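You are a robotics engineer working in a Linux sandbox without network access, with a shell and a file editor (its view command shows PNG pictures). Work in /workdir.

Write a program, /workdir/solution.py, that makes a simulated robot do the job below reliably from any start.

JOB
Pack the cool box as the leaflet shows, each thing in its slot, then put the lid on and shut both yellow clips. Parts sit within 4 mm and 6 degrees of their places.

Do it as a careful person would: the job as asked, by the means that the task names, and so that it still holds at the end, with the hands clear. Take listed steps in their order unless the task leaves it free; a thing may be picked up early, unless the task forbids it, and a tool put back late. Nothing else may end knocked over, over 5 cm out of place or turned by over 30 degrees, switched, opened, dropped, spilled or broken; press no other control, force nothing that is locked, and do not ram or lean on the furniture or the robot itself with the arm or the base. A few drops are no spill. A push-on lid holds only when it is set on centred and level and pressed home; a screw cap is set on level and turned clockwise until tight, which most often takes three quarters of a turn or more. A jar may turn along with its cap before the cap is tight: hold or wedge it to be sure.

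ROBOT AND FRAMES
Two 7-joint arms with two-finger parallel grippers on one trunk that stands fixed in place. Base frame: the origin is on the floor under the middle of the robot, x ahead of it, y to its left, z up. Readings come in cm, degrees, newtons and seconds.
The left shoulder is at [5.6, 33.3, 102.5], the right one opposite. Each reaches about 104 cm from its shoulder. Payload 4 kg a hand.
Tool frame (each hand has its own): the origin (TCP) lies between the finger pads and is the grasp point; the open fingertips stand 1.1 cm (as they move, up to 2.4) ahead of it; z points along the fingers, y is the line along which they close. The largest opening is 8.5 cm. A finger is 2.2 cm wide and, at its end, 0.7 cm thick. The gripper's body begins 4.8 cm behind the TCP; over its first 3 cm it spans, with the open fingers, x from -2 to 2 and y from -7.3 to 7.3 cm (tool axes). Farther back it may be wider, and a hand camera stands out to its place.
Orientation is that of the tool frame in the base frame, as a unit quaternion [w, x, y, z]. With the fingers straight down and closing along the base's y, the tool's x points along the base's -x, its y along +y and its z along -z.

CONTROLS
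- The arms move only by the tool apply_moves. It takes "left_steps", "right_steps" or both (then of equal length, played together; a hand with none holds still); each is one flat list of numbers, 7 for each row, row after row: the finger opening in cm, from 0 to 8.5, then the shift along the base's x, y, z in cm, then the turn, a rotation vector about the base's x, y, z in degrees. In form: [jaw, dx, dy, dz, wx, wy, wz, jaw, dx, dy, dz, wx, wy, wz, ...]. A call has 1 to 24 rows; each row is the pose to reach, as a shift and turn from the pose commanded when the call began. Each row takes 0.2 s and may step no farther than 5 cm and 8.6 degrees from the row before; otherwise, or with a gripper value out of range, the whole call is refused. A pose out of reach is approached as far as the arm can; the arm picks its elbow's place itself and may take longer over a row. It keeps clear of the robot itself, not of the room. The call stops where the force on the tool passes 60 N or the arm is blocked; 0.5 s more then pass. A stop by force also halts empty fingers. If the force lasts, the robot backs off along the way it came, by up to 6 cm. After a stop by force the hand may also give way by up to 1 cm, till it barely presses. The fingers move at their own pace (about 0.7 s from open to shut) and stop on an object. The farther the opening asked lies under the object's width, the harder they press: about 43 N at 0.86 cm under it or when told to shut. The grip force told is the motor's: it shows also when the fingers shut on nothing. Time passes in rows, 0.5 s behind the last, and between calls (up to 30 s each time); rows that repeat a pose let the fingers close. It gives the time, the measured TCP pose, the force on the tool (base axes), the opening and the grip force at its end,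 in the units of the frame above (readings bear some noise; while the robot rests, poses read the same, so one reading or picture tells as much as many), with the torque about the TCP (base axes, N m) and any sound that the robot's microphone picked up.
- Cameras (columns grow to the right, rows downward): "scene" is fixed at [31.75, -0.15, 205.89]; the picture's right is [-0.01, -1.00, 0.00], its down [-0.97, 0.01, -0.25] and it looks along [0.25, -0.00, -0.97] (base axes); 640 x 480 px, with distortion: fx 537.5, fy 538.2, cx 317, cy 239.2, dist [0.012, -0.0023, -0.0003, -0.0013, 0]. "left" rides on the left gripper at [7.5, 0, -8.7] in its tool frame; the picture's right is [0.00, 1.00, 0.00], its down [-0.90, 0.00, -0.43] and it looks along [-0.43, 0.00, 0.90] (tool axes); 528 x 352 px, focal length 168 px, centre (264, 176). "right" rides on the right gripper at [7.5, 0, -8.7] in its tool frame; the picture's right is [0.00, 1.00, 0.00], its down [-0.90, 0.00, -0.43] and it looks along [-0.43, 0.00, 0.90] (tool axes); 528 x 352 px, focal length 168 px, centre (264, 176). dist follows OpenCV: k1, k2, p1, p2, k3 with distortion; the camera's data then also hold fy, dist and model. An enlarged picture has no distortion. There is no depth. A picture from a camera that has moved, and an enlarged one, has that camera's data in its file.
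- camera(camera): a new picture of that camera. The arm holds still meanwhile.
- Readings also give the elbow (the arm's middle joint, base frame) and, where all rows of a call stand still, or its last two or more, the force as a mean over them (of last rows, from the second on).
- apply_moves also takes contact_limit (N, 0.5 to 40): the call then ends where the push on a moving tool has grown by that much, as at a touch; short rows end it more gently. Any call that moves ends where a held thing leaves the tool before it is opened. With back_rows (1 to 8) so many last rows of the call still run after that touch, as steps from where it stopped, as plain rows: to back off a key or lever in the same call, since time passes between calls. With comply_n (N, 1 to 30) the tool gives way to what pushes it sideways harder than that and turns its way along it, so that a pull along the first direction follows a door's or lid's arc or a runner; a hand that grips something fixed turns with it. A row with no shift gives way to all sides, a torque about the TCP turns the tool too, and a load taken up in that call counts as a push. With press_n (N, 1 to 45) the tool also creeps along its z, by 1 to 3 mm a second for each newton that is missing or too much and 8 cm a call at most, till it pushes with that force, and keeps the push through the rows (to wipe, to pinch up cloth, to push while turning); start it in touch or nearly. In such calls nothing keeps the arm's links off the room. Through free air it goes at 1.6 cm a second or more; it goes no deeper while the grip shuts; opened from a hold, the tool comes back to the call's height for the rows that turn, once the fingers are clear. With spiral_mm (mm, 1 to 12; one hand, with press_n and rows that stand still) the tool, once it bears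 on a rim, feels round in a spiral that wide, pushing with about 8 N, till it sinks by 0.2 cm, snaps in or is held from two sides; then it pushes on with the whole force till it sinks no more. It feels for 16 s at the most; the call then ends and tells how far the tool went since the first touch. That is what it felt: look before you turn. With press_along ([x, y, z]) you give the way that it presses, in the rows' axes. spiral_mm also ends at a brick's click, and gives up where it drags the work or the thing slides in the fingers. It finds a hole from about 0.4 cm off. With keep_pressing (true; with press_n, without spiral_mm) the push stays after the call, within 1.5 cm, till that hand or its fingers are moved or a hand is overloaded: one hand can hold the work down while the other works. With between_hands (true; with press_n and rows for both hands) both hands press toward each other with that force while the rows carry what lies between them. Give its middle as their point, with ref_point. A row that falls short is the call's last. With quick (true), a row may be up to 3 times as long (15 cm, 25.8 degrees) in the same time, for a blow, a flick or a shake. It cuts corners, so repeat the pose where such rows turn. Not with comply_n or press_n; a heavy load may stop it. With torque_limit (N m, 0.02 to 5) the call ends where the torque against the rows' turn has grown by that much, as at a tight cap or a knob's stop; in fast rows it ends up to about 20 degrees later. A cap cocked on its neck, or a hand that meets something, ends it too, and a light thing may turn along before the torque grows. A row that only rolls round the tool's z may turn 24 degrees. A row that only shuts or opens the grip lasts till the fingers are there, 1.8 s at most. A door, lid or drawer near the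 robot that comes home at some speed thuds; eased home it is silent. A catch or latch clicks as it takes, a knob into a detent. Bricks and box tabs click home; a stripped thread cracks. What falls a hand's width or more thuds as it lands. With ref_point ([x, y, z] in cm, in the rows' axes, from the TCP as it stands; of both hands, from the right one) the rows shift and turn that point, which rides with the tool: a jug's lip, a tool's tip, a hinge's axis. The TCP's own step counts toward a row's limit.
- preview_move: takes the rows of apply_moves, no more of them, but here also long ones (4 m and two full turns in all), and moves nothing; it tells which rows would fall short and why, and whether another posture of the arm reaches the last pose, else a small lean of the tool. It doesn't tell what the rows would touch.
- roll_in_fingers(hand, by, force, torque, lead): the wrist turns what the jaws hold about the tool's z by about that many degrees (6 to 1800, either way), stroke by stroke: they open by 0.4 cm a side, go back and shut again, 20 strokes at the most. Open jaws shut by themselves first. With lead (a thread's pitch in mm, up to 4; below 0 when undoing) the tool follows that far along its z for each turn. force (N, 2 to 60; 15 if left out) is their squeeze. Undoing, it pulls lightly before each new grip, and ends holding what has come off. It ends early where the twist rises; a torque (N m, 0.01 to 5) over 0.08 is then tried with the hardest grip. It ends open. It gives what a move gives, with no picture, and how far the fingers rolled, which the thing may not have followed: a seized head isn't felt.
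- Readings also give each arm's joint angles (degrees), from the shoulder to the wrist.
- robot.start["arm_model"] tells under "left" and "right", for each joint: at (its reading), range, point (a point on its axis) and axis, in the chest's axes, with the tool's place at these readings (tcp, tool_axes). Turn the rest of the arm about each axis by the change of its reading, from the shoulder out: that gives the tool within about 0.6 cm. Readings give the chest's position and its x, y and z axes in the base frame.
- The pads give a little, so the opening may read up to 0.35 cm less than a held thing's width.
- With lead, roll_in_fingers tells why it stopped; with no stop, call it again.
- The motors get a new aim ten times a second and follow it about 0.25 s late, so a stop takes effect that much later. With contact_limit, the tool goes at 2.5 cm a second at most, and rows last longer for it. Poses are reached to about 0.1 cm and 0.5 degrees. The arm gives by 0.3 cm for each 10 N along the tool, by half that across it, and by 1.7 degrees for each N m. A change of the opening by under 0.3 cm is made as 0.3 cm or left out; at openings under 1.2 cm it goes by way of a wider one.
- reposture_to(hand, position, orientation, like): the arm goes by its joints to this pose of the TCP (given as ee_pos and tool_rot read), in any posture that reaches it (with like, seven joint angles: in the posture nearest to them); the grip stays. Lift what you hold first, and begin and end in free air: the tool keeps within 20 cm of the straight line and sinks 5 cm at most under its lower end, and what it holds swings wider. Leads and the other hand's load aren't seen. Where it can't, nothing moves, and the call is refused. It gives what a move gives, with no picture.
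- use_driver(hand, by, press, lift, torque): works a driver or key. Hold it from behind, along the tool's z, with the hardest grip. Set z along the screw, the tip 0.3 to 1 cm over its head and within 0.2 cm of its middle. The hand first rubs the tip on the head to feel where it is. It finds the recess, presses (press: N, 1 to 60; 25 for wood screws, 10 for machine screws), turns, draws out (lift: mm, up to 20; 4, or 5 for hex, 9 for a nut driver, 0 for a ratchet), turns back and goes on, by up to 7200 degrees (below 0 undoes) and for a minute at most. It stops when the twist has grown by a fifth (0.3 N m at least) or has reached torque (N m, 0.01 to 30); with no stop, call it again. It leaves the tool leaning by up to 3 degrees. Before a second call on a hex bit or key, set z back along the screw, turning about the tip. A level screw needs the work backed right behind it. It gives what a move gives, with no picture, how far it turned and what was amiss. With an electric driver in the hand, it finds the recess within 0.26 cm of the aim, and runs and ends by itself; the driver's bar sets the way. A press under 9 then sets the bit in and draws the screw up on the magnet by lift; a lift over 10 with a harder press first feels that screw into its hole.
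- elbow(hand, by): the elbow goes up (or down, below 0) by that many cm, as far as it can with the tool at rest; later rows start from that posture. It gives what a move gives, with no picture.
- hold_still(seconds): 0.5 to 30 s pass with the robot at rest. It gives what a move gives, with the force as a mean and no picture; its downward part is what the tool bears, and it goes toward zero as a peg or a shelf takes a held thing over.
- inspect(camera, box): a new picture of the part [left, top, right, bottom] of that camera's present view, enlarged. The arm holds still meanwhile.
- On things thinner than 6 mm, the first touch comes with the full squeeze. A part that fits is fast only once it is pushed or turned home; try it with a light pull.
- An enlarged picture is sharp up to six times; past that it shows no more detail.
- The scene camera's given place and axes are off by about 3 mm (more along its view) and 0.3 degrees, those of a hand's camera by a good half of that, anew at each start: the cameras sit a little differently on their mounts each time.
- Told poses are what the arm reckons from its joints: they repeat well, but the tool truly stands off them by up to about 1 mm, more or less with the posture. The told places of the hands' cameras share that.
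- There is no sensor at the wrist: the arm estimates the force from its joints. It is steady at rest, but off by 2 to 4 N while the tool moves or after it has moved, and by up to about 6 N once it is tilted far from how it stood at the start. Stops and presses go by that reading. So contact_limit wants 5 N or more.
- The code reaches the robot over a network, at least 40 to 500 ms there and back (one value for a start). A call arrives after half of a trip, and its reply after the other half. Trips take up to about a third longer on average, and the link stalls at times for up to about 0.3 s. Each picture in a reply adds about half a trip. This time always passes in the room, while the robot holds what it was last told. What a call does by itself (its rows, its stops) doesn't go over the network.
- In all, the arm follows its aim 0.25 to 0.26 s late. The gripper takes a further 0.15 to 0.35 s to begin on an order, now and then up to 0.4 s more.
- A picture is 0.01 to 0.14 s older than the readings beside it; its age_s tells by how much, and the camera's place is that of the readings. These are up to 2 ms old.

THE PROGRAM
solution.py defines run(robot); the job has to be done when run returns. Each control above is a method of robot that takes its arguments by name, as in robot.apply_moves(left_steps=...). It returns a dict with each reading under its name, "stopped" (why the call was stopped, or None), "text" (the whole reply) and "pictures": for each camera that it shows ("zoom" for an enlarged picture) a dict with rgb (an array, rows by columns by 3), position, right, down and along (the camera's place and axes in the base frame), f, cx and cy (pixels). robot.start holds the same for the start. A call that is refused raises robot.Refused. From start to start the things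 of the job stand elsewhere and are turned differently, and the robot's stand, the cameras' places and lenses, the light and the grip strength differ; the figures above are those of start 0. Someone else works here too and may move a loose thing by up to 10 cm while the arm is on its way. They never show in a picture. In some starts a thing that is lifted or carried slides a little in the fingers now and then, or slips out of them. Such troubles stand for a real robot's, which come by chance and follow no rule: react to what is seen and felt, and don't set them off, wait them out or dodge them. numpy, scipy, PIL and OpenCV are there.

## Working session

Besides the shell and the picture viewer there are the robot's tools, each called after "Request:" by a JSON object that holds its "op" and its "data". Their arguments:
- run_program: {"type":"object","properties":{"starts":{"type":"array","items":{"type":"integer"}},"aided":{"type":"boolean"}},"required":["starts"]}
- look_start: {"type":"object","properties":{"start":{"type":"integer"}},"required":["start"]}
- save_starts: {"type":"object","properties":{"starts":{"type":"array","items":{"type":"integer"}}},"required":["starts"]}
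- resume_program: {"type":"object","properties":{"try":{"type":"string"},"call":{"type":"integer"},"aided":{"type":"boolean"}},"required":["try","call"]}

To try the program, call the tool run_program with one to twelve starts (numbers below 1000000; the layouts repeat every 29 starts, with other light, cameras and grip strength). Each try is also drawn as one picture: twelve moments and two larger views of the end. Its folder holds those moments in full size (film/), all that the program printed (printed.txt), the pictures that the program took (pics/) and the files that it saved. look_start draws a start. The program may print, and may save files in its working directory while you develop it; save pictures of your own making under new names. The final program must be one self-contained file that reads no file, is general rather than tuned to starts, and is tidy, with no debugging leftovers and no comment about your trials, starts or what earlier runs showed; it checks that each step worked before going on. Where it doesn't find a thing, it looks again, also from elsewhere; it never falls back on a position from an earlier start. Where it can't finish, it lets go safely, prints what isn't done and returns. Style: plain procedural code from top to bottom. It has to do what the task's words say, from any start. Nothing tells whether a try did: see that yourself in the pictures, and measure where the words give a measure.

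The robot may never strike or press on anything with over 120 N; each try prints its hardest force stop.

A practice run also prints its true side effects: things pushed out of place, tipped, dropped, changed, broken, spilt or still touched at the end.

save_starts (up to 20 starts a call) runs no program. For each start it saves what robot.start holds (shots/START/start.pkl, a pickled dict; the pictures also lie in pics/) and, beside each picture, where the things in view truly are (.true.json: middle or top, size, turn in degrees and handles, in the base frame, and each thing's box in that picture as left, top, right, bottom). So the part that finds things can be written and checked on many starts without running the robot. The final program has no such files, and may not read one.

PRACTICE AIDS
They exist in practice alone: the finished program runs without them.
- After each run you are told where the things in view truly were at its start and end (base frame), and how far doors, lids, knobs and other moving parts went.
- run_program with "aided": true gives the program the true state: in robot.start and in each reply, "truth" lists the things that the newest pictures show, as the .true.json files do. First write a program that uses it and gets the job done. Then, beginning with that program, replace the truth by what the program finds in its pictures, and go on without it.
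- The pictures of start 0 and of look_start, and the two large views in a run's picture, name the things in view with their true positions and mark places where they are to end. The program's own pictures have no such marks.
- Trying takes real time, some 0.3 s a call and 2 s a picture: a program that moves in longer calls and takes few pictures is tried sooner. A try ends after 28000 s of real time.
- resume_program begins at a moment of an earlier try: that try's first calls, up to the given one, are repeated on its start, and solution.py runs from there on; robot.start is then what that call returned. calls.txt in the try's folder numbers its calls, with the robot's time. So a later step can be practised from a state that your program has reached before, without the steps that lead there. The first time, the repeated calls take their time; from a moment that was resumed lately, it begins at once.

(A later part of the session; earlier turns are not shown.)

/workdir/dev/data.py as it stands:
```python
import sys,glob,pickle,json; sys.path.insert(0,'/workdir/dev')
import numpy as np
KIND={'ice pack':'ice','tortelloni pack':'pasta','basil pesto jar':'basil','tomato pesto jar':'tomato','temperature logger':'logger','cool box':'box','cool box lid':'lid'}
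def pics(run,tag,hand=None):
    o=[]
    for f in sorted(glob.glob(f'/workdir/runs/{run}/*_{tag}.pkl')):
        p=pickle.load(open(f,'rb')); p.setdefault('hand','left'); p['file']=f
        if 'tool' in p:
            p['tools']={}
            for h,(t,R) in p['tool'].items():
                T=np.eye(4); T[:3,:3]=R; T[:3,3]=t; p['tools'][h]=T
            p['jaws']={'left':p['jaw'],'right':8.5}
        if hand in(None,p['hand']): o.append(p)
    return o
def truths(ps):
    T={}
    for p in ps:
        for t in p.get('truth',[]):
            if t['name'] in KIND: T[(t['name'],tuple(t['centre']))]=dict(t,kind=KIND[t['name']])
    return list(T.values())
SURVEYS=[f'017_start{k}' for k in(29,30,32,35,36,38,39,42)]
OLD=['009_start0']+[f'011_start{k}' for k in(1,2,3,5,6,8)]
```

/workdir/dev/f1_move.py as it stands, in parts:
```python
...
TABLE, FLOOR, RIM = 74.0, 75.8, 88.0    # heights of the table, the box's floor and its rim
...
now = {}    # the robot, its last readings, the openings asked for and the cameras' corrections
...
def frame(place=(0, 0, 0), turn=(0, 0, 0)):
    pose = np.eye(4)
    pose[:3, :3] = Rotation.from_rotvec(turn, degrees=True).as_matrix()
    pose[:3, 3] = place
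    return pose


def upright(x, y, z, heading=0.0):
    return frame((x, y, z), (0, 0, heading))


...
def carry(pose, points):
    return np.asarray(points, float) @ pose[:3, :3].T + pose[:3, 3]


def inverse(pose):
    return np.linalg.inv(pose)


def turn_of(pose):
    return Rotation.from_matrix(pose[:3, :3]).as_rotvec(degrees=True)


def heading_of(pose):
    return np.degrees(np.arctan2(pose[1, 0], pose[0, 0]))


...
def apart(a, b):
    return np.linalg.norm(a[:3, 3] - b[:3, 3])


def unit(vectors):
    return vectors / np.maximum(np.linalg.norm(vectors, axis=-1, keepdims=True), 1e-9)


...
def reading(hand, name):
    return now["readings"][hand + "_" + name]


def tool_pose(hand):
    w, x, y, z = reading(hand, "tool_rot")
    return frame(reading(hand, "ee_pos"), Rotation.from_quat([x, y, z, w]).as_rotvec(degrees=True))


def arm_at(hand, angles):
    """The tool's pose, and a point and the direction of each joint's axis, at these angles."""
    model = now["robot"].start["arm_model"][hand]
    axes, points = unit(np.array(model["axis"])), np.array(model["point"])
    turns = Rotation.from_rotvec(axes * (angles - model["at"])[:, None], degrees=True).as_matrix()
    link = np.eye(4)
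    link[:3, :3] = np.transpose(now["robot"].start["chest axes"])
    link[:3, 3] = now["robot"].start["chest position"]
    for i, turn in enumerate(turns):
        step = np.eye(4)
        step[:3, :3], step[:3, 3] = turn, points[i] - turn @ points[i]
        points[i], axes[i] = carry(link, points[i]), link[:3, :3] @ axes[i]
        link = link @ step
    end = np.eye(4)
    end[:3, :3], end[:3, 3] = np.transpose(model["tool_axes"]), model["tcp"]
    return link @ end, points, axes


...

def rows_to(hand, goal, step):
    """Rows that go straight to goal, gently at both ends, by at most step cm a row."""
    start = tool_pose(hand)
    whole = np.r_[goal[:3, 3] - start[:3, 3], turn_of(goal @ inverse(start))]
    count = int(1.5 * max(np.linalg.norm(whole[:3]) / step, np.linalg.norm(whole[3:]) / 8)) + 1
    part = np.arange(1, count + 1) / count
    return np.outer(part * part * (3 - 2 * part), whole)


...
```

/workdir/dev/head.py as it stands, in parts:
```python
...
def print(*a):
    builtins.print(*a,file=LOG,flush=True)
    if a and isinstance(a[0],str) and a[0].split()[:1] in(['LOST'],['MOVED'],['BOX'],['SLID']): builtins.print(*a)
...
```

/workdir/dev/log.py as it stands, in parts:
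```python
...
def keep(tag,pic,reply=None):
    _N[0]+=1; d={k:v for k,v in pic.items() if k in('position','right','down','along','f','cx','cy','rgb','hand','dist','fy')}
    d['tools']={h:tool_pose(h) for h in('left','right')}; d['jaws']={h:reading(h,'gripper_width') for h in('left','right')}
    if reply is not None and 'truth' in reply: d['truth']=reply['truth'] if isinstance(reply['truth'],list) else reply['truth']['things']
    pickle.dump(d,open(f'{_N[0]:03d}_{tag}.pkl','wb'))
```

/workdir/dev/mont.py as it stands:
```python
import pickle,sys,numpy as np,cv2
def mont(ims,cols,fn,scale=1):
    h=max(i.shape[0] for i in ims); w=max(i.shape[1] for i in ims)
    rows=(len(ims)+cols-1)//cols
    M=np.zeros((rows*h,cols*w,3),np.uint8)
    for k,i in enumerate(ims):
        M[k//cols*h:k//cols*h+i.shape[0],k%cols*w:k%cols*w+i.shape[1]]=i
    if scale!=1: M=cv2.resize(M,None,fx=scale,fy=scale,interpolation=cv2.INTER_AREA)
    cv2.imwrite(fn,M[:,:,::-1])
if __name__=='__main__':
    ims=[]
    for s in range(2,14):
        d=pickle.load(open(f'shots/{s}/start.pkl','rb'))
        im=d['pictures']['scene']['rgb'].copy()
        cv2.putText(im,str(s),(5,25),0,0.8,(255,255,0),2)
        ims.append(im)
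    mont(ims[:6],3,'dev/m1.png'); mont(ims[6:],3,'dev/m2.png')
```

View /workdir/dev/m1.png

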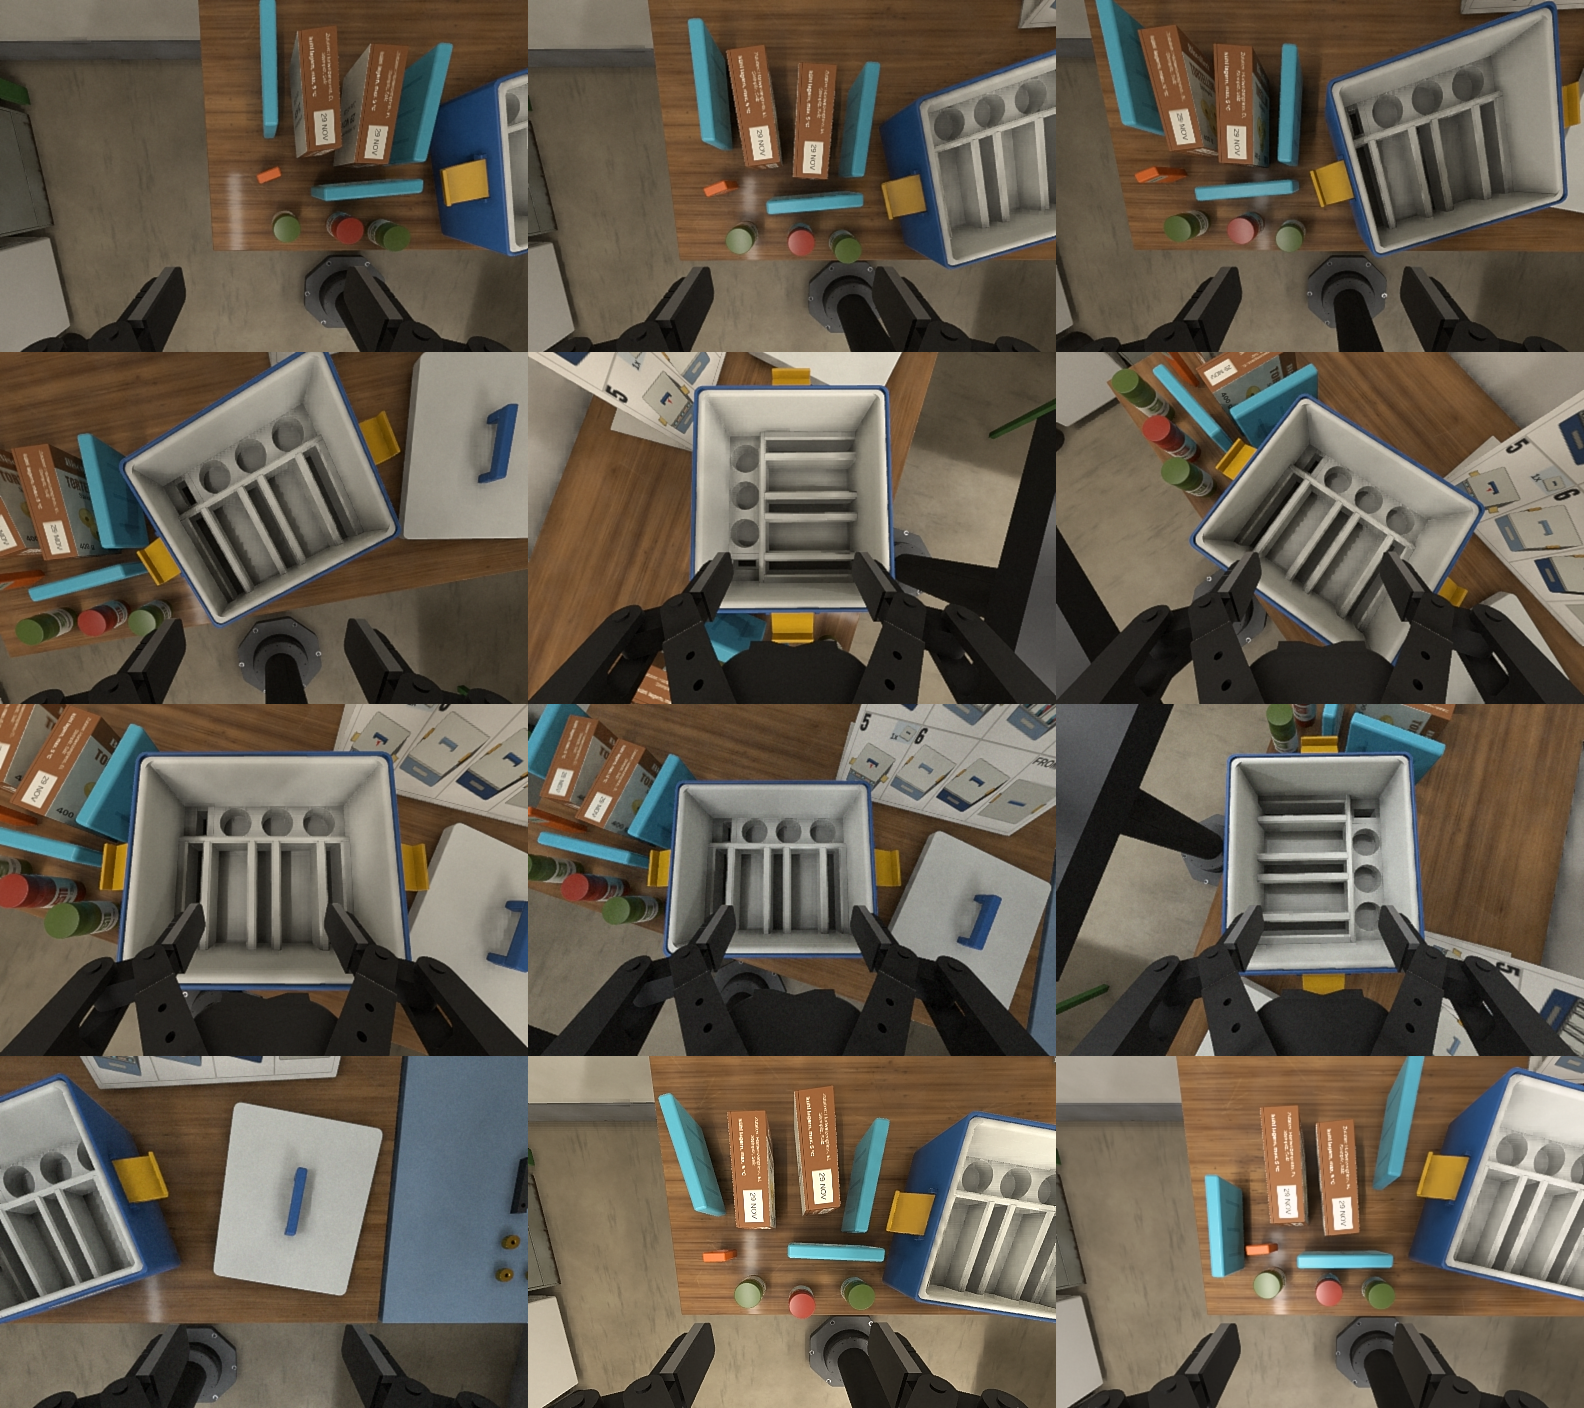

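```bash
cd /workdir; cat > dev/f2_see.py <<'E'

# ---------------------------------------------------------------- pictures

# name: the hues, the saturations and the least brightness that count as this colour
COLOURS = {
    "cyan": ((175, 203), (0.22, 1.1), 0.14),
    "blue": ((207, 240), (0.35, 1.1), 0.12),
    "green": ((58, 125), (0.12, 1.1), 0.14),
    "red": ((-20, 11), (0.22, 1.1), 0.18),
    "orange": ((11, 23), (0.62, 1.1), 0.25),
    "brown": ((14, 24.5), (0.45, 0.8), 0.18),
    "yellow": ((38, 56), (0.45, 1.1), 0.22),
    "white": ((-60, 360), (-0.1, 0.2), 0.42),
}


def ramp(values, low, high):
    return np.clip((values - low) / (high - low), 0, 1)


def look(hand, part=None, tag="look"):
    """A picture of a hand's camera, or of a part of its view, with the camera's true place."""
    if part is None:
        reply = now["robot"].camera(camera=hand)
    else:
        reply = now["robot"].inspect(camera=hand, box=list(part))
    shot = reply["pictures"][hand if part is None else "zoom"]
    keep(tag, dict(shot, hand=hand), reply)  # DEV
    return develop(shot, hand)


def develop(shot, hand):
    eye = np.eye(4)
    eye[:3] = np.transpose([shot["right"], shot["down"], shot["along"], shot["position"]])
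    rgb = shot["rgb"].astype(np.float32) / 255
    if hand not in now["balance"]:
        top = rgb.max(2)
        pale = (rgb.min(2) > 0.7 * top) & (top < 0.98)
        white = np.median(rgb[pale & (top >= np.percentile(top[pale], 80))], axis=0)
        now["balance"][hand] = white.mean() / white
    rgb *= now["balance"][hand]
    hsv = cv2.cvtColor(cv2.GaussianBlur(rgb, (0, 0), 0.7), cv2.COLOR_RGB2HSV)
    hsv[..., 0] = (hsv[..., 0] + 40) % 360 - 40
    return {"rgb": rgb, "hsv": hsv, "eye": eye @ now["mount"][hand], "f": shot["f"],
            "centre": np.array([shot["cx"], shot["cy"]]) - 0.5}


def likeness(picture, colour):
    """From 0 to 1 for each pixel: how well it fits the colour."""
    if colour not in picture:
        hue, saturation, value = picture["hsv"].transpose(2, 0, 1)
        (hue_low, hue_high), (pale, deep), dark = COLOURS[colour]
        picture[colour] = (ramp(hue, hue_low - 3, hue_low) * ramp(hue, hue_high + 3, hue_high)
                           * ramp(saturation, pale - 0.07, pale) * ramp(saturation, deep + 0.07, deep)
                           * ramp(value, 0.7 * dark, dark))
    return picture[colour]


def project(picture, points, eye=None):
    """The pixels at which these points show; far outside for points behind the camera."""
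    seen = carry(inverse(picture["eye"] if eye is None else eye), points)
    return picture["centre"] + picture["f"] * seen[..., :2] / np.maximum(seen[..., 2:], 1e-3)


def inside(picture, pixels, margin=0):
    return np.all((pixels > margin) & (pixels < np.array(picture["rgb"].shape[1::-1]) - 1 - margin), -1)


def sample(image, pixels):
    if image.ndim == 3:
        return np.stack([sample(image[..., channel], pixels) for channel in range(3)], -1)
    return map_coordinates(image, [pixels[..., 1], pixels[..., 0]], order=1, mode="nearest")


# ---------------------------------------------------------------- fitting outlines

def slab(length, width, corner, low, high, edge):
    """Points on a block with rounded upright corners and rounded upper and lower edges."""
    angles = np.radians(np.concatenate([np.linspace(a, a + 90, 13) for a in (0, 90, 180, 270)]))
    outward = np.column_stack([np.cos(angles), np.sin(angles)])
    middles = np.repeat([(1, 1), (-1, 1), (-1, -1), (1, -1)], 13, 0) * (length / 2 - corner, width / 2 - corner)
    return np.vstack([np.column_stack([middles + outward * (corner - edge + edge * np.cos(a)), np.full(52, z)])
                      for a in np.radians([0, 20, 40, 60, 90])
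                      for z in (high - edge + edge * np.sin(a), low + edge - edge * np.sin(a))])


# kind: the part whose outline is fitted, and that part's colour
SHAPES = {
    "ice": (slab(16, 2.2, 0.4, -5.5, 5.5, 0.4), "cyan"),
    "pasta": (slab(16, 5.5, 0, 5.5, 5.5, 0), "brown"),
    "basil": (slab(5.1, 5.1, 2.55, 2.9, 4, 0.1), "green"),
    "tomato": (slab(5.1, 5.1, 2.55, 2.9, 4, 0.1), "red"),
    "logger": (slab(4, 1.6, 0.3, -4.4, 4.4, 0.3), "orange"),
    "lid": (slab(30.2, 26.4, 1.5, -2.4, -0.2, 0.2), "white"),
    "box": (slab(25.24, 29.04, 1.2, RIM - 0.7, RIM, 0.35), "white"),
}


def outline(kind, pose, picture, count=120):
    """Points of a thing, in its own frame, that lie along its outline, in order."""
    cloud = SHAPES[kind][0]
    rays = carry(pose, cloud) - picture["eye"][:3, 3]
    flat = rays[:, :2] / np.maximum(-rays[:, 2:], 0.5)
    ring = cv2.convexHull(flat.astype(np.float32), returnPoints=False)[:, 0]
    ring = cloud[np.r_[ring, ring[0]]]
    way = np.r_[0, np.cumsum(np.linalg.norm(np.diff(ring, axis=0), axis=1))]
    stops = (np.arange(count) + 0.5) * way[-1] / count
    along = [np.column_stack([np.interp(stops + lead, way, ring[:, i]) for i in range(3)]) for lead in (0, 0.01)]
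    return along


def find_edges(kind, pose, picture, reach):
    """Outline points in view, the outward direction at each, the edge found and whether there is one."""
    points, ahead = outline(kind, pose, picture)
    pixels = project(picture, carry(pose, points))
    along = unit(project(picture, carry(pose, ahead)) - pixels)
    shown = inside(picture, pixels, 4)
    points, pixels, along = points[shown], pixels[shown], along[shown]
    outward = along[:, ::-1] * (1, -1)
    scale = picture["f"] / carry(inverse(picture["eye"]) @ pose, points)[:, 2]
    span = np.maximum(reach * scale, 2.0)[:, None]
    steps = np.arange(-np.ceil(span.max(initial=2)) - 3, np.ceil(span.max(initial=2)) + 3.1, 0.5)
    grid = (pixels[:, None, None] + outward[:, None, None] * steps[:, None, None]
            + along[:, None, None] * np.array([-1.5, 0, 1.5])[:, None])
    rgb = sample(picture["rgb"], grid).mean(2)
    own = sample(likeness(picture, SHAPES[kind][1]), grid).mean(2)
    change = np.linalg.norm(rgb[:, 4:] - rgb[:, :-4], axis=2)
    before, strength, after = change[:, 2:-4], change[:, 3:-3], change[:, 4:-2]
    within, beyond, steps = own[:, :-10], own[:, 10:], steps[5:-5]
    if kind == "box":
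        beyond = 1 - ramp(rgb[:, 9:-1, 2] / (rgb[:, 9:-1, 0] + 0.02), 1.15, 1.4)
    finger = ramp(rgb[:, 10:].max(2) * (np.ptp(rgb[:, 10:], axis=2) < 0.06), 0.01, 0.02) * (rgb[:, 10:].max(2) < 0.3)
    worth = (ramp(strength, 0.015, 0.08) * within * (1 - 0.85 * beyond) * (1 - finger) * (1 + strength)
             * (strength >= before) * (strength > after) * (np.abs(steps) <= span) / (1 + (steps / span) ** 2))
    best = np.arange(len(points)), worth.argmax(1)
    bend = np.minimum(before[best] - 2 * strength[best] + after[best], -1e-6)
    offset = steps[best[1]] + np.clip(0.25 * (before[best] - after[best]) / bend, -0.25, 0.25)
    return points, outward, pixels + outward * offset[:, None], worth[best] > 0.2


def fit(kind, guess, pictures, slack, reach=1.0, mount_slack=(0,) * 6):
    """Fit a thing's outline to the pictures, from a guess that is good to about reach.

    slack tells how far each shift and turn may stray from the guess (0: not at all), and
    mount_slack the same for the camera on its mount. Gives the pose, the share of the outline in
    view that lies on an edge, and the camera's correction.
    """
    slack = np.r_[slack, mount_slack].astype(float)
    free, values = slack > 0, np.zeros(np.count_nonzero(slack))

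    def unpack(values):
        change = np.zeros(12)
        change[free] = values * slack[free]
        return guess @ frame(change[:3], change[3:6]), frame(change[6:9], change[9:])

    def misses(values):
        pose, mount = unpack(values)
        return np.concatenate([
            ((project(picture, carry(pose, points), picture["eye"] @ mount) - edges) * outward).sum(1)[found]
            for picture, (points, outward, edges, found) in zip(pictures, evidence)])

    for reach in reach * np.array([1, 0.7, 0.4, 0.2, 0]):
        pose, mount = unpack(values)
        evidence = [find_edges(kind, pose, dict(picture, eye=picture["eye"] @ mount), reach) for picture in pictures]
        tolerance = 0.5 + 4 * reach
        values = least_squares(
            lambda v: np.r_[tolerance * np.arctan(misses(v) / tolerance), v], values, max_nfev=8).x
    pose, mount = unpack(values)
    return pose, np.sum(np.abs(misses(values)) < 1) / max(sum(len(e[0]) for e in evidence), 30), mount


# ---------------------------------------------------------------- finding things

CELL = 0.25
MAP_X, MAP_Y = np.arange(40, 104, CELL), np.arange(-64, 68, CELL)

# kind: the height of its top, that of its origin, the turn after which it looks the same, and
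# the patches of its top: colour, weight, place along the thing, length, width, and a hole in the patch
TOPS = {
    "ice": (84.9, 79.5, 180, [("cyan", 1, 0, 15.5, 1.8, 0), ("cyan", -0.6, 0, 18, 4.6, 1)]),
    "pasta": (85, 79.5, 360, [("brown", 0.5, 2.8, 10, 5, 0), ("white", 0.7, -4.8, 4, 2.8, 0),
                              ("white", -0.8, -4.8, 6.2, 5.2, 0.7)]),
    "basil": (82, 78, 0, [("green", 1, 0, 4.6, 4.6, 0), ("green", -0.6, 0, 8, 8, 1)]),
    "tomato": (82, 78, 0, [("red", 1, 0, 4.6, 4.6, 0), ("red", -0.6, 0, 8, 8, 1)]),
    "logger": (82.8, 78.4, 180, [("orange", 1, 0, 3.6, 1.3, 0), ("orange", -1, 0, 6.6, 4.2, 1)]),
    "lid": (80.3, 77.2, 180, [("blue", 1, 0, 10, 1.3, 0), ("white", 1, 0, 17, 9, 2), ("any", -1, 0, 1, 1, 0)]),
    "box": (RIM, 0, 180, [("blue", 0.5, 0, 26.6, 30.4, 0.7), ("white", 0.5, 0, 25, 28.8, 1),
                          ("blue", -1, 0, 24, 28, 2)]),
}


def plan_view(pictures, colour, height):
    """A map of the places at this height that have the colour in the pictures which show them."""
    points = np.stack(np.meshgrid(MAP_X, MAP_Y, height, indexing="ij"), -1)[:, :, 0]
    total, count = np.zeros((2, len(MAP_X), len(MAP_Y)), np.float32)
    for picture in pictures:
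        pixels = project(picture, points)
        shown = inside(picture, pixels) & (sample(picture["hsv"][..., 2], pixels) > 0.16)
        total += shown * np.sqrt(sample(likeness(picture, colour), pixels) if colour != "any" else 1)
        count += shown
    return (total / np.maximum(count, 1)) ** 2


def stencil(heading, along, length, width, band, round_):
    """A patch's cells on the map, with weights that add up to one."""
    half = int((abs(along) + np.hypot(length, width) / 2) / CELL) + 1
    x, y = np.mgrid[-half:half + 1, -half:half + 1] * CELL
    cos, sin = np.cos(np.radians(heading)), np.sin(np.radians(heading))
    depth = np.minimum(length / 2 - np.abs(x * cos + y * sin - along), width / 2 - np.abs(y * cos - x * sin))
    if round_:
        depth = length / 2 - np.hypot(x, y)
    cells = (depth > 0) & ((depth < band) | (band == 0))
    return (cells / cells.sum()).astype(np.float32)


def search(kind, pictures, count=1):
    """The likeliest places of things of this kind that stand on the table, as (score, pose)."""
    top, middle, period, patches = TOPS[kind]
    maps = {colour: plan_view(pictures, colour, top) for colour in {patch[0] for patch in patches}}
    best, headings = np.full((2, len(MAP_X), len(MAP_Y)), -1.0)
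    for heading in np.arange(-90, max(period, 1) - 90, 4):
        score = sum(weight * cv2.filter2D(maps[colour], -1, stencil(heading, *patch, period == 0))
                    for colour, weight, *patch in patches)
        headings[score > best] = heading
        best = np.maximum(best, score)
    found = []
    for _ in range(count):
        i, j = np.unravel_index(best.argmax(), best.shape)
        found.append((best[i, j], upright(MAP_X[i], MAP_Y[j], middle, headings[i, j])))
        x, y = np.meshgrid(MAP_X - MAP_X[i], MAP_Y - MAP_Y[j], indexing="ij")
        cos, sin = found[-1][1][:2, 0]
        best[(np.abs(x * cos + y * sin) < 2 * patches[0][3] / 2 + 1) & (np.abs(y * cos - x * sin) < 4)] = -1
    return found

E
cat > dev/lib.py <<'E'
import sys,time; sys.path.insert(0,'/workdir/dev')
from data import *
from mont import mont
for f in ('f1_move','f2_see'): exec(open(f'/workdir/dev/{f}.py').read())
np.set_printoptions(precision=2,suppress=True,linewidth=200)
def reset(): now.update(balance={},mount={'left':np.eye(4),'right':np.eye(4)})
def dev(ps): return [dict(develop(p,p['hand']),src=p) for p in ps]
def tpose(t):
    k=t['kind']; c=list(t['centre']); yaw=t['yaw']+(0 if k=='lid' else 90)
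    if k=='box': c[2]=0
    return upright(*c,yaw)
def draw(pic,kind,pose,reach=0.0,im=None):
    im=(np.clip(pic['rgb'],0,1)*255).astype(np.uint8) if im is None else im
    P,o,e,f=find_edges(kind,pose,pic,reach)
    for q,ee,ff in zip(project(pic,carry(pose,P)),e,f):
        cv2.circle(im,tuple(int(round(x)) for x in q),1,(0,255,0) if ff and np.linalg.norm(q-ee)<1 else (255,0,255),-1)
    return im
E
cat > dev/t_search.py <<'E'
from lib import *
N={'ice':3,'pasta':2,'basil':2,'tomato':1,'logger':1,'box':1,'lid':1}
for r in (SURVEYS+OLD)[int(sys.argv[1]):int(sys.argv[2])]:
    reset(); raw=pics(r,'survey'); raw=raw[-1:]+raw[:-1]; ps=dev(raw); T=truths(raw+pics(r,'lid')); s=r[4:]+str(now['balance']['left']); t0=time.time()
    for k,n in N.items():
        q=dev(pics(r,'lid')) if k=='lid' and r in SURVEYS else ps
        F=search(k,q,n+1); tt=[tpose(t) for t in T if t['kind']==k]
        e=max(min(apart(p,t) for t in tt) for _,p in F[:n])
        s+=f" {k} {F[n-1][0]:.2f}/{F[n][0]:.2f} e{e:.1f}|"
    print(s,round(time.time()-t0,1))
E
cd dev; python3 t_search.py 0 15
```

```text
start29[0.95 1.   1.06] ice 0.86/0.23 e0.3| pasta 1.00/0.63 e0.1| basil 0.94/0.01 e0.3| tomato 0.96/0.00 e0.3| logger 0.48/0.14 e0.8| box 0.72/0.53 e0.4| lid 1.00/0.78 e0.5| 3.8
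start30[0.94 0.98 1.09] ice 0.85/0.26 e0.3| pasta 1.05/0.60 e0.2| basil 0.93/0.04 e0.4| tomato 0.96/0.00 e0.3| logger 0.87/0.23 e0.5| box 0.69/0.54 e0.4| lid 1.00/0.77 e0.2| 3.7
start32[0.97 0.99 1.04] ice 0.79/0.32 e0.5| pasta 1.04/0.61 e0.3| basil 0.95/0.02 e0.6| tomato 0.96/0.00 e0.5| logger 0.67/0.23 e0.4| box 0.65/0.50 e0.8| lid 1.00/0.80 e0.2| 3.8
start35[0.95 0.98 1.07] ice 0.81/0.24 e0.3| pasta 1.06/0.69 e0.2| basil 0.96/0.07 e0.3| tomato 0.99/0.01 e0.2| logger 0.94/0.25 e0.4| box 0.80/0.49 e0.3| lid 1.00/0.76 e0.1| 3.9
start36[0.95 0.99 1.06] ice 0.89/0.27 e0.4| pasta 1.06/0.62 e0.2| basil 0.96/0.02 e0.4| tomato 0.98/0.00 e0.2| logger 0.64/0.17 e0.6| box 0.72/0.54 e0.1| lid 0.99/0.73 e0.3| 4.0
start38[0.94 0.98 1.09] ice 0.83/0.23 e0.3| pasta 1.07/0.67 e0.2| basil 0.96/0.04 e0.2| tomato 0.98/0.00 e0.1| logger 0.85/0.26 e0.4| box 0.75/0.51 e0.1| lid 1.00/0.77 e0.1| 4.0
start39[0.97 0.99 1.05] ice 0.84/0.24 e0.6| pasta 1.02/0.64 e0.4| basil 0.91/0.00 e0.2| tomato 0.96/0.00 e0.2| logger 0.58/0.18 e0.7| box 0.66/0.48 e0.6| lid 1.00/0.78 e0.0| 4.0
start42[0.97 0.98 1.06] ice 0.81/0.25 e0.4| pasta 1.07/0.67 e0.3| basil 0.95/0.09 e0.5| tomato 0.98/0.00 e0.1| logger 0.83/0.16 e0.2| box 0.69/0.51 e0.6| lid 1.00/0.74 e0.2| 4.0
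start0[1.01 1.   0.99] ice 0.79/0.34 e0.6| pasta 1.03/0.68 e0.5| basil 0.85/0.06 e0.2| tomato 0.97/0.02 e0.1| logger 0.46/0.07 e1.2| box 0.62/0.50 e0.5| lid 0.95/0.48 e1.6| 3.9
start1[0.93 0.99 1.09] ice 0.77/0.34 e0.3| pasta 1.06/0.61 e0.3| basil 0.35/0.04 e0.5| tomato 0.99/0.02 e0.1| logger 0.58/0.13 e0.8| box 0.56/0.50 e0.4| lid 0.96/0.94 e1.2| 3.8
start2[0.97 0.99 1.04] ice 0.79/0.35 e0.4| pasta 0.98/0.61 e0.3| basil 0.14/0.09 e1.0| tomato 0.49/0.04 e0.9| logger 0.41/0.07 e1.9| box 0.50/0.48 e76.2| lid 0.97/0.42 e1.0| 3.6
start3[0.99 0.99 1.02] ice 0.65/0.35 e0.4| pasta 0.98/0.59 e0.3| basil 0.13/0.02 e1.0| tomato 0.52/0.01 e0.5| logger 0.44/0.10 e0.4| box 0.55/0.52 e0.8| lid 0.95/0.48 e1.7| 3.6
start5[0.99 0.99 1.02] ice 0.79/0.36 e0.7| pasta 0.97/0.61 e0.6| basil 0.44/0.08 e0.6| tomato 0.91/0.04 e0.5| logger 0.83/0.07 e0.7| box 0.56/0.50 e0.5| lid 0.96/0.90 e1.6| 3.7
start6[1.03 0.99 0.98] ice 0.76/0.30 e0.2| pasta 1.08/0.69 e0.4| basil 0.93/0.06 e0.7| tomato 0.97/0.01 e0.5| logger 0.67/0.09 e0.7| box 0.76/0.55 e0.2| lid 0.96/0.95 e1.0| 3.7
start8[0.95 0.99 1.06] ice 0.76/0.37 e0.6| pasta 1.05/0.61 e0.2| basil 0.97/0.04 e0.3| tomato 0.99/0.01 e0.4| logger 0.90/0.18 e0.3| box 0.65/0.50 e0.5| lid 0.96/0.94 e1.3| 3.6
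```

```bash
cd /workdir; python3 - <<'E'
s=open('dev/f1_move.py').read()
s=s.replace('''def rows_to(''','''def tip(opening):
    """How far the fingertips stand ahead of the TCP."""
    return np.sqrt(5.75 ** 2 - (opening / 2 - 0.57) ** 2) - 3.3


def hand_parts(opening):
    """The corners of the hand's convex parts in the tool frame: fingers, links, palm and body."""
    def part(*levels):
        return np.array([(x, y, z) for xs, ys, z in levels for x in xs for y in ys], float)

    pad, end, narrow, wide = opening / 2, tip(opening), (-1.1, 1.1), (-2, 2)
    finger = [part((narrow, (pad, pad + 0.7), end), (narrow, (pad, pad + 0.7), end - 0.6)),
              part((narrow, (pad, pad + 1.3), end - 0.6), (narrow, (pad, pad + 1.3), end - 3.8)),
              part((narrow, (pad, pad + 1.3), end - 3.8), ((-1.4, 1.4), (pad, pad + 3.1), end - 5.1)),
              part(((-1.4, 1.4), (pad + 1, pad + 3.1), end - 5.1), ((-1.4, 1.4), (4, 6.8), -7.2)),
              part((wide, (pad, pad + 1.3), end - 3.9), (wide, (0.6, 2), -6.3))]
    body = [part((wide, (-3.2, 3.2), -4.8), ((-3.2, 3.2), (-4.2, 4.2), -7.2)),
            part(((-1.4, 1.4), (-6.8, 6.8), -7.2), ((-1.4, 1.4), (-6.8, 6.8), -8.8)),
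            part(((-3.5, 3.5), (-4.2, 4.2), -7.2), ((-4.6, 4.6), (-4.6, 4.6), -22)),
            part(((-6, -3.5), (-2.2, 2.2), -8.2), ((-6, -3.5), (-2.2, 2.2), -12)),
            part(((6.5, 9.5), (-1.5, 1.5), -8.3), ((6.5, 9.5), (-1.5, 1.5), -11.3)),
            part(((3, 7.5), (-4.8, 4.8), -14), ((3, 7.5), (-4.8, 4.8), -16))]
    return finger + [corners * (1, -1, 1) for corners in finger] + body


def rows_to(''')
open('dev/f1_move.py','w').write(s)
s=open('dev/f2_see.py').read()
s=s.replace('''    return {"rgb": rgb, "hsv": hsv, "eye": eye @ now["mount"][hand], "f": shot["f"],
            "centre": np.array([shot["cx"], shot["cy"]]) - 0.5}
''','''    picture = {"rgb": rgb, "hsv": hsv, "eye": eye @ now["mount"][hand], "f": shot["f"],
               "centre": np.array([shot["cx"], shot["cy"]]) - 0.5, "open": np.ones(rgb.shape[:2], np.uint8)}
    for corners in hand_parts(reading(hand, "gripper_width"))[:11]:
        hull = cv2.convexHull(project(picture, carry(tool_pose(hand), corners)).round().astype(np.int32))
        cv2.fillConvexPoly(picture["open"], hull, 0)
    picture["open"] = cv2.erode(picture["open"], np.ones((3, 3)), iterations=int(shot["f"] / 40))
    picture["open"][[0, 1, 2, -3, -2, -1]] = picture["open"][:, [0, 1, 2, -3, -2, -1]] = 0
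    return picture
''')
s=s.replace('''def inside(picture, pixels, margin=0):
    return np.all((pixels > margin) & (pixels < np.array(picture["rgb"].shape[1::-1]) - 1 - margin), -1)
''','''def in_view(picture, pixels):
    """Which pixels lie in the picture and clear of the hand."""
    return sample(picture["open"], pixels) > 0
''')
s=s.replace("shown = inside(picture, pixels, 4)","shown = in_view(picture, pixels)")
s=s.replace('shown = inside(picture, pixels) & (sample(picture["hsv"][..., 2], pixels) > 0.16)','shown = in_view(picture, pixels)')
s=s.replace('''    finger = ramp(rgb[:, 10:].max(2) * (np.ptp(rgb[:, 10:], axis=2) < 0.06), 0.01, 0.02) * (rgb[:, 10:].max(2) < 0.3)
''','')
s=s.replace(" * (1 - finger) * (1 + strength)"," * (1 + strength)")
s=s.replace("(np.abs(steps) <= span) / (1 + (steps / span) ** 2))","(np.abs(steps) <= span) / (1 + (steps / span) ** 2)\n             * in_view(picture, grid[:, 5:-5, 1]))")
s=s.replace('[("blue", 0.5, 0, 26.6, 30.4, 0.7), ("white", 0.5, 0, 25, 28.8, 1),\n                          ("blue", -1, 0, 24, 28, 2)]','[("blue", 1, 0, 26.6, 30.4, 0.7), ("white", 0.3, 0, 25, 28.8, 1),\n                          ("blue", -1, 0, 24, 28, 2)]')
s=s.replace('"orange": ((11, 23), (0.62, 1.1), 0.25)','"orange": ((11, 21.5), (0.55, 1.1), 0.25)')
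open('dev/f2_see.py','w').write(s)
s=open('dev/lib.py').read()
s=s.replace("def dev(ps): return [dict(develop(p,p['hand']),src=p) for p in ps]",'''def dev(ps):
    o=[]
    for p in ps:
        h=p['hand']; T=p['tools'][h]; q=Rotation.from_matrix(T[:3,:3]).as_quat()
        now['readings']={h+'_ee_pos':T[:3,3],h+'_tool_rot':[q[3],*q[:3]],h+'_gripper_width':p['jaws'][h]}
        o.append(dict(develop(p,h),src=p))
    return o''')
open('dev/lib.py','w').write(s)
E
cd dev; python3 t_search.py 0 15; python3 - <<'E'
from lib import *
reset(); ims=[]
r='011_start8'
for p in dev(pics(r,'survey')[:1]+[pics(r,'hover')[k] for k in(0,3,4)]+[pics(r,'grip')[k] for k in(0,3,4,7)]+[pics(r,'low')[7]]):
    im=(np.clip(p['rgb'],0,1)**.7*255).astype(np.uint8); c,_=cv2.findContours(p['open'],cv2.RETR_LIST,cv2.CHAIN_APPROX_NONE); cv2.drawContours(im,c,-1,(255,0,255),1); ims.append(im)
mont(ims,3,'m1.png')
E
```

```text
start29[0.95 1.   1.06] ice 0.86/0.23 e0.3| pasta 1.00/0.64 e0.1| basil 0.94/0.01 e0.3| tomato 0.96/0.00 e0.3| logger 0.39/0.11 e1.5| box 0.81/0.49 e0.4| lid 1.00/0.77 e0.5| 3.7
start30[0.94 0.98 1.09] ice 0.87/0.27 e0.3| pasta 1.05/0.60 e0.2| basil 0.93/0.03 e0.4| tomato 0.96/0.00 e0.3| logger 0.90/0.20 e0.1| box 0.77/0.47 e0.4| lid 1.00/0.77 e0.2| 3.6
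start32[0.97 0.99 1.04] ice 0.79/0.32 e0.5| pasta 1.04/0.61 e0.3| basil 0.95/0.02 e0.6| tomato 0.96/0.00 e0.5| logger 0.74/0.17 e0.4| box 0.72/0.44 e0.8| lid 1.00/0.80 e0.2| 3.5
start35[0.95 0.98 1.07] ice 0.88/0.22 e0.3| pasta 1.06/0.69 e0.2| basil 0.95/0.05 e0.4| tomato 0.99/0.01 e0.2| logger 0.94/0.22 e0.1| box 0.92/0.47 e0.3| lid 1.00/0.78 e0.1| 3.6
start36[0.95 0.99 1.06] ice 0.89/0.27 e0.4| pasta 1.06/0.62 e0.2| basil 0.96/0.02 e0.4| tomato 0.98/0.00 e0.2| logger 0.80/0.08 e0.4| box 0.80/0.49 e0.1| lid 0.99/0.78 e0.3| 3.5
start38[0.94 0.98 1.09] ice 0.86/0.22 e0.3| pasta 1.07/0.67 e0.2| basil 0.95/0.04 e0.2| tomato 0.98/0.00 e0.1| logger 0.94/0.19 e0.4| box 0.84/0.47 e0.1| lid 1.00/0.77 e0.1| 3.5
start39[0.97 0.99 1.05] ice 0.84/0.23 e0.6| pasta 1.02/0.65 e0.4| basil 0.91/0.00 e0.2| tomato 0.96/0.01 e0.2| logger 0.67/0.19 e0.1| box 0.72/0.44 e0.6| lid 1.00/0.80 e0.0| 3.5
start42[0.97 0.98 1.06] ice 0.84/0.24 e0.4| pasta 1.07/0.68 e0.3| basil 0.95/0.06 e0.5| tomato 0.98/0.00 e0.1| logger 0.95/0.15 e0.0| box 0.76/0.45 e0.6| lid 1.00/0.80 e0.2| 3.5
start0[1.01 1.   0.99] ice 0.69/0.30 e1.3| pasta 1.03/0.68 e0.4| basil 0.53/0.08 e0.9| tomato 1.00/0.02 e0.1| logger 0.86/0.22 e0.1| box 0.71/0.48 e0.5| lid 0.95/0.60 e1.6| 3.4
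start1[0.93 0.99 1.09] ice 0.79/0.30 e0.3| pasta 1.06/0.61 e0.3| basil 0.63/0.04 e0.8| tomato 1.00/0.02 e0.3| logger 0.82/0.14 e0.4| box 0.48/0.38 e0.4| lid 0.96/0.62 e1.2| 3.4
start2[0.97 0.99 1.04] ice 0.79/0.34 e0.3| pasta 0.98/0.62 e0.3| basil 0.86/0.10 e0.6| tomato 1.00/0.02 e0.6| logger 0.73/0.16 e1.7| box 0.49/0.36 e0.5| lid 0.97/0.65 e1.0| 3.4
start3[0.99 0.99 1.02] ice 0.77/0.35 e0.5| pasta 0.98/0.59 e0.3| basil 0.56/0.08 e0.6| tomato 1.00/0.01 e0.1| logger 0.51/0.18 e0.8| box 0.64/0.48 e0.8| lid 0.95/0.69 e1.5| 3.4
start5[0.99 0.99 1.02] ice 0.67/0.28 e2.1| pasta 0.97/0.54 e0.6| basil 0.89/0.11 e0.4| tomato 1.00/0.01 e0.3| logger 0.93/0.29 e0.7| box 0.61/0.41 e0.5| lid 0.96/0.60 e1.6| 3.4
start6[1.03 0.99 0.98] ice 0.80/0.26 e0.3| pasta 1.08/0.69 e0.4| basil 0.49/0.10 e1.4| tomato 1.00/0.02 e0.5| logger 0.89/0.22 e0.4| box 0.84/0.52 e0.2| lid 0.96/0.64 e1.0| 3.4
start8[0.95 0.99 1.06] ice 0.76/0.36 e0.6| pasta 1.05/0.59 e0.2| basil 0.62/0.09 e0.6| tomato 1.00/0.01 e0.1| logger 0.93/0.30 e0.3| box 0.64/0.42 e0.7| lid 0.96/0.53 e1.3| 3.3
```

View /workdir/dev/m1.png

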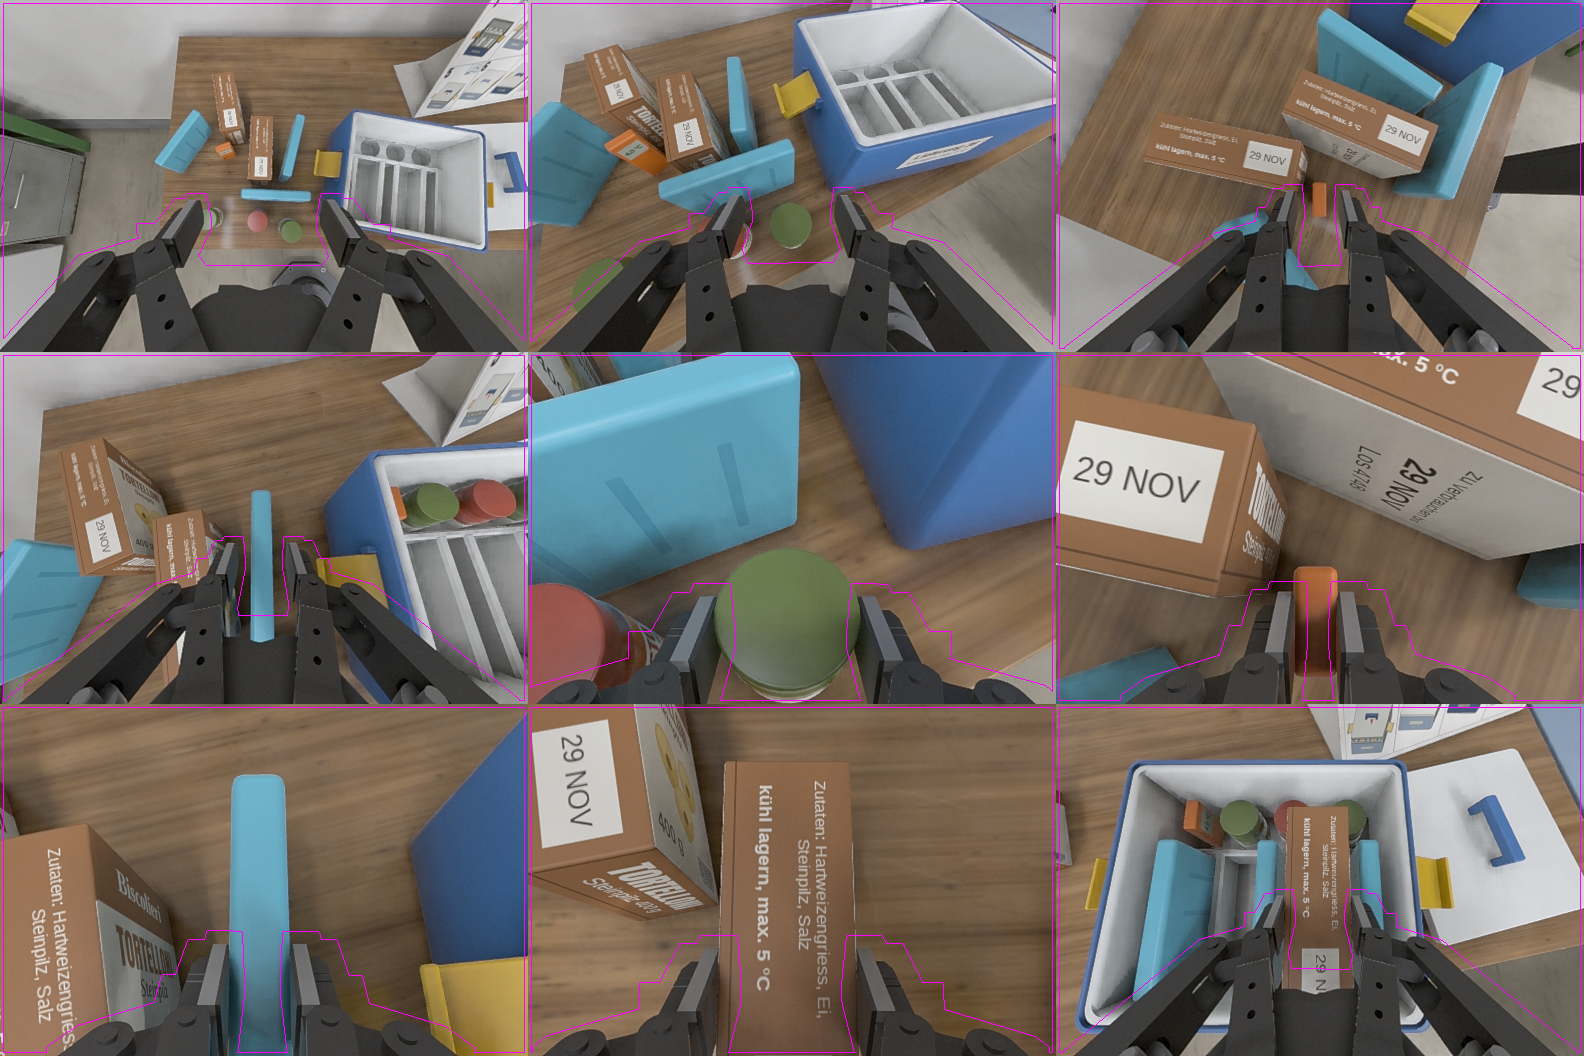

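```bash
cd /workdir; python3 - <<'E'
s=open('dev/f2_see.py').read()
s=s.replace('''hand_parts(reading(hand, "gripper_width"))[:11]''','''hand_parts(reading(hand, "gripper_width") + 0.5)[:11]''')
s=s.replace('''    picture["open"] = cv2.erode(picture["open"], np.ones((3, 3)), iterations=int(shot["f"] / 40))
''','')
open('dev/f2_see.py','w').write(s)
E
cd dev; cat > t_cal.py <<'E'
from lib import *
MS=(.2,.2,.2,.2,.2,.2)
def calib(r,hand='left'):
    raw=(pics(r,'survey')[-1:] if hand=='left' else [])+pics(r,'box',hand)
    ps=dev(raw); g=search('box',ps[:1])[0]
    B,s,m=fit('box',g[1],ps,(2,2,0,0,0,5),1.5,MS); now['mount'][hand]=m
    return B,s,m,raw,g
if __name__=='__main__':
  for r in SURVEYS:
    reset(); t0=time.time()
    for hand in('left','right'):
        B,s,m,raw,g=calib(r,hand); t=[tpose(t) for t in truths(raw) if t['kind']=='box'][0]
        o=''
        for p in dev(raw):
            b,s1,_=fit('box',B,[p],(1,1,.3,0,0,2),.4); d=inverse(B)@b; o+=f' {(d[:3,3]*10).round(1)}{heading_of(d):.2f} {s1:.2f}'
        print(r[9:],hand[0],f'{g[0]:.2f} {s:.2f}',(B-t)[:2,3],f'{heading_of(B)-heading_of(t):.1f}',m[:3,3],turn_of(m),o)
E
python3 t_cal.py
```

```text
29 l 0.82 0.29 [ 0.09 -0.08] 0.2 [0.08 0.06 0.48] [-0.09 -0.02  0.01]  [-1.9 -0.2  2.8]-0.12 0.26 [-0.2  0.  -0.2]-0.14 0.43 [ 0.6 -0.3  0.4]0.30 0.26 [ 1.5 -1.  -1.3]0.12 0.35
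29 r 0.77 0.29 [ 0.04 -0.02] 0.2 [ 0.11 -0.04  0.58] [-0.01  0.09 -0.  ]  [ 0.7 -1.1  2. ]0.05 0.38 [-0.1 -0.3  0.3]-0.06 0.32
30 l 0.76 0.27 [-0.08  0.06] 0.2 [ 0.04 -0.09  0.56] [-0.15 -0.04 -0.04]  [-1.6 -0.1  4.2]-0.09 0.29 [0.  0.6 0.8]0.21 0.38 [-0.6  0.5  0. ]-0.43 0.28 [-0.9 -0.6 -0.9]0.00 0.33
30 r 0.77 0.18 [-0.85 -0.68] 0.1 [0.05 0.05 0.02] [-0.    0.04  0.  ]  [-0.4 -0.8 -0.2]0.27 0.17 [0.1 5.5 0.4]-0.15 0.19
32 l 0.73 0.20 [-0.28 -0.05] 0.2 [ 0.19 -0.05  0.5 ] [-0.01  0.13  0.03]  [-1.5  1.4  5.3]-0.16 0.20 [1.1 1.5 1.7]0.08 0.31 [ 1.4 -0.7  0.7]0.64 0.22 [ 1.4 -1.6 -1.9]0.00 0.31
32 r 0.67 0.24 [-0.42 -0.58] -0.0 [-0.18  0.27  0.31] [-0.22 -0.07 -0.01]  [-0.3 -0.6 -0.4]0.17 0.17 [ 0.2  0.4 -0. ]0.20 0.34
35 l 0.93 0.20 [0.08 0.1 ] 0.5 [-0.    0.    0.97] [-0.05  0.03  0.05]  [-1.9  2.9  1.2]0.78 0.13 [ 0.5 -0.2  0.1]-0.38 0.40 [0.1 0.8 0.9]-0.02 0.23 [ 0.2 -0.8 -0.3]-0.18 0.17
35 r 0.66 0.13 [-0.16 -0.26] -0.0 [-0.03  0.26  0.38] [-0.19 -0.01 -0.  ]  [ 0.1 -0.7  0. ]0.11 0.09 [ 1.2 -1.3  1.9]0.14 0.22
36 l 0.77 0.18 [-0.3  -0.05] -0.2 [-0.08 -0.06  0.55] [ 0.02 -0.1  -0.05]  [1.6 0.5 4.3]-0.16 0.26 [1.  1.4 1.6]0.09 0.29 [0.7 1.  1.8]0.00 0.22 [ 1.7  0.2 -0. ]-0.01 0.30
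36 r 0.44 0.19 [-0.34 -0.13] -1.0 [0.12 0.16 0.23] [-0.11  0.11 -0.01]  [0.3 0.2 0.8]0.01 0.22 [ 0.3 -0.2  0.7]-0.68 0.23
38 l 0.83 0.16 [-0.16  0.1 ] 0.1 [-0.04 -0.04  0.76] [ 0.02 -0.1  -0.01]  [-2.5  2.1  0.2]0.00 0.14 [0.2 0.4 0.3]-0.19 0.26 [ 0.2 -0.2  0.6]-0.02 0.22 [-0.2 -0.2 -0. ]0.33 0.22
38 r 0.75 0.18 [-0.7   0.56] -0.1 [-0.11 -0.01  0.01] [ 0.01 -0.05 -0.  ]  [-0.2  0.2  0. ]0.18 0.13 [0.  0.1 0. ]0.01 0.23
39 l 0.69 0.19 [0.14 0.06] -0.3 [0.01 0.01 0.38] [ 0.   -0.05  0.03]  [-3.8  0.8  2.4]-0.03 0.14 [1.1 2.  2.1]-0.11 0.24 [-1.4 -0.4  1.6]0.15 0.28 [ 0.4 -0.3 -0.4]0.03 0.33
39 r 0.67 0.19 [ 0.01 -0.1 ] -0.4 [ 0.17 -0.04  0.48] [-0.01  0.08  0.01]  [ 1.6 -3.2  4.7]-0.09 0.25 [ 1.2 -0.   2.1]-0.16 0.18
42 l 0.80 0.22 [-0.11  0.21] -0.3 [ 0.13 -0.11  0.7 ] [-0.    0.07  0.01]  [-1.5 -1.1  3.8]-0.01 0.18 [0.4 0.2 0.5]0.30 0.31 [-0.2  0.1  0.5]0.04 0.22 [-0.3 -0.1  0. ]0.09 0.30
42 r 0.84 0.20 [-0.74  0.7 ] -0.2 [0.14 0.04 0.03] [0.   0.07 0.  ]  [ 0.2 -0.1  0.2]-0.02 0.16 [-0.1 -0.3 -0. ]-0.12 0.24
```

```bash
cd /workdir/dev; python3 - <<'E'
from t_cal import *
reset(); ims=[]
r=SURVEYS[3]; raw=pics(r,'survey')[-1:]+pics(r,'box','left'); t=[tpose(t) for t in truths(raw) if t['kind']=='box'][0]
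for p in dev(raw)[:3]:
    ims+=[draw(p,'box',t,0.5),np.dstack([likeness(p,'white'),likeness(p,'white'),likeness(p,'white')+likeness(p,'blue')]).clip(0,1).__mul__(255).astype(np.uint8)]
mont(ims,2,'m1.png')
P,o,e,f=find_edges('box',t,p,0.5); q=project(p,carry(t,P)); print(((e-q)*o).sum(1)[::4],f[::4])
for i in (5,40):
    print((sample(p['rgb'],q[i]+o[i]*np.arange(-6,7)[:,None])*255).astype(int).T)
E
```

```text
[ 3.64 -5.75 -5.75 -5.75 -5.75 -5.75 -5.75 -5.75  2.96 -5.75  3.75 -5.25 -3.57 -3.15 -3.13 -1.48 -1.15 -1.05 -0.9  -5.25 -5.25 -5.25] [False False False False False False False False False False False False False False False False False False False False False False]
[[ 75  47  47  65 136 176 188 194 195 194 188 177 175]
 [ 88  69  69  78 142 177 188 194 196 196 188 177 175]
 [118 110 108 103 154 181 188 195 197 196 188 177 176]]
[[ 40  65  64  41  67 152 200 199 189 174 156 139 128]
 [ 66  93  90  59  75 155 200 199 188 172 155 139 126]
 [ 99 138 136  95  94 165 206 201 188 172 153 135 122]]
```

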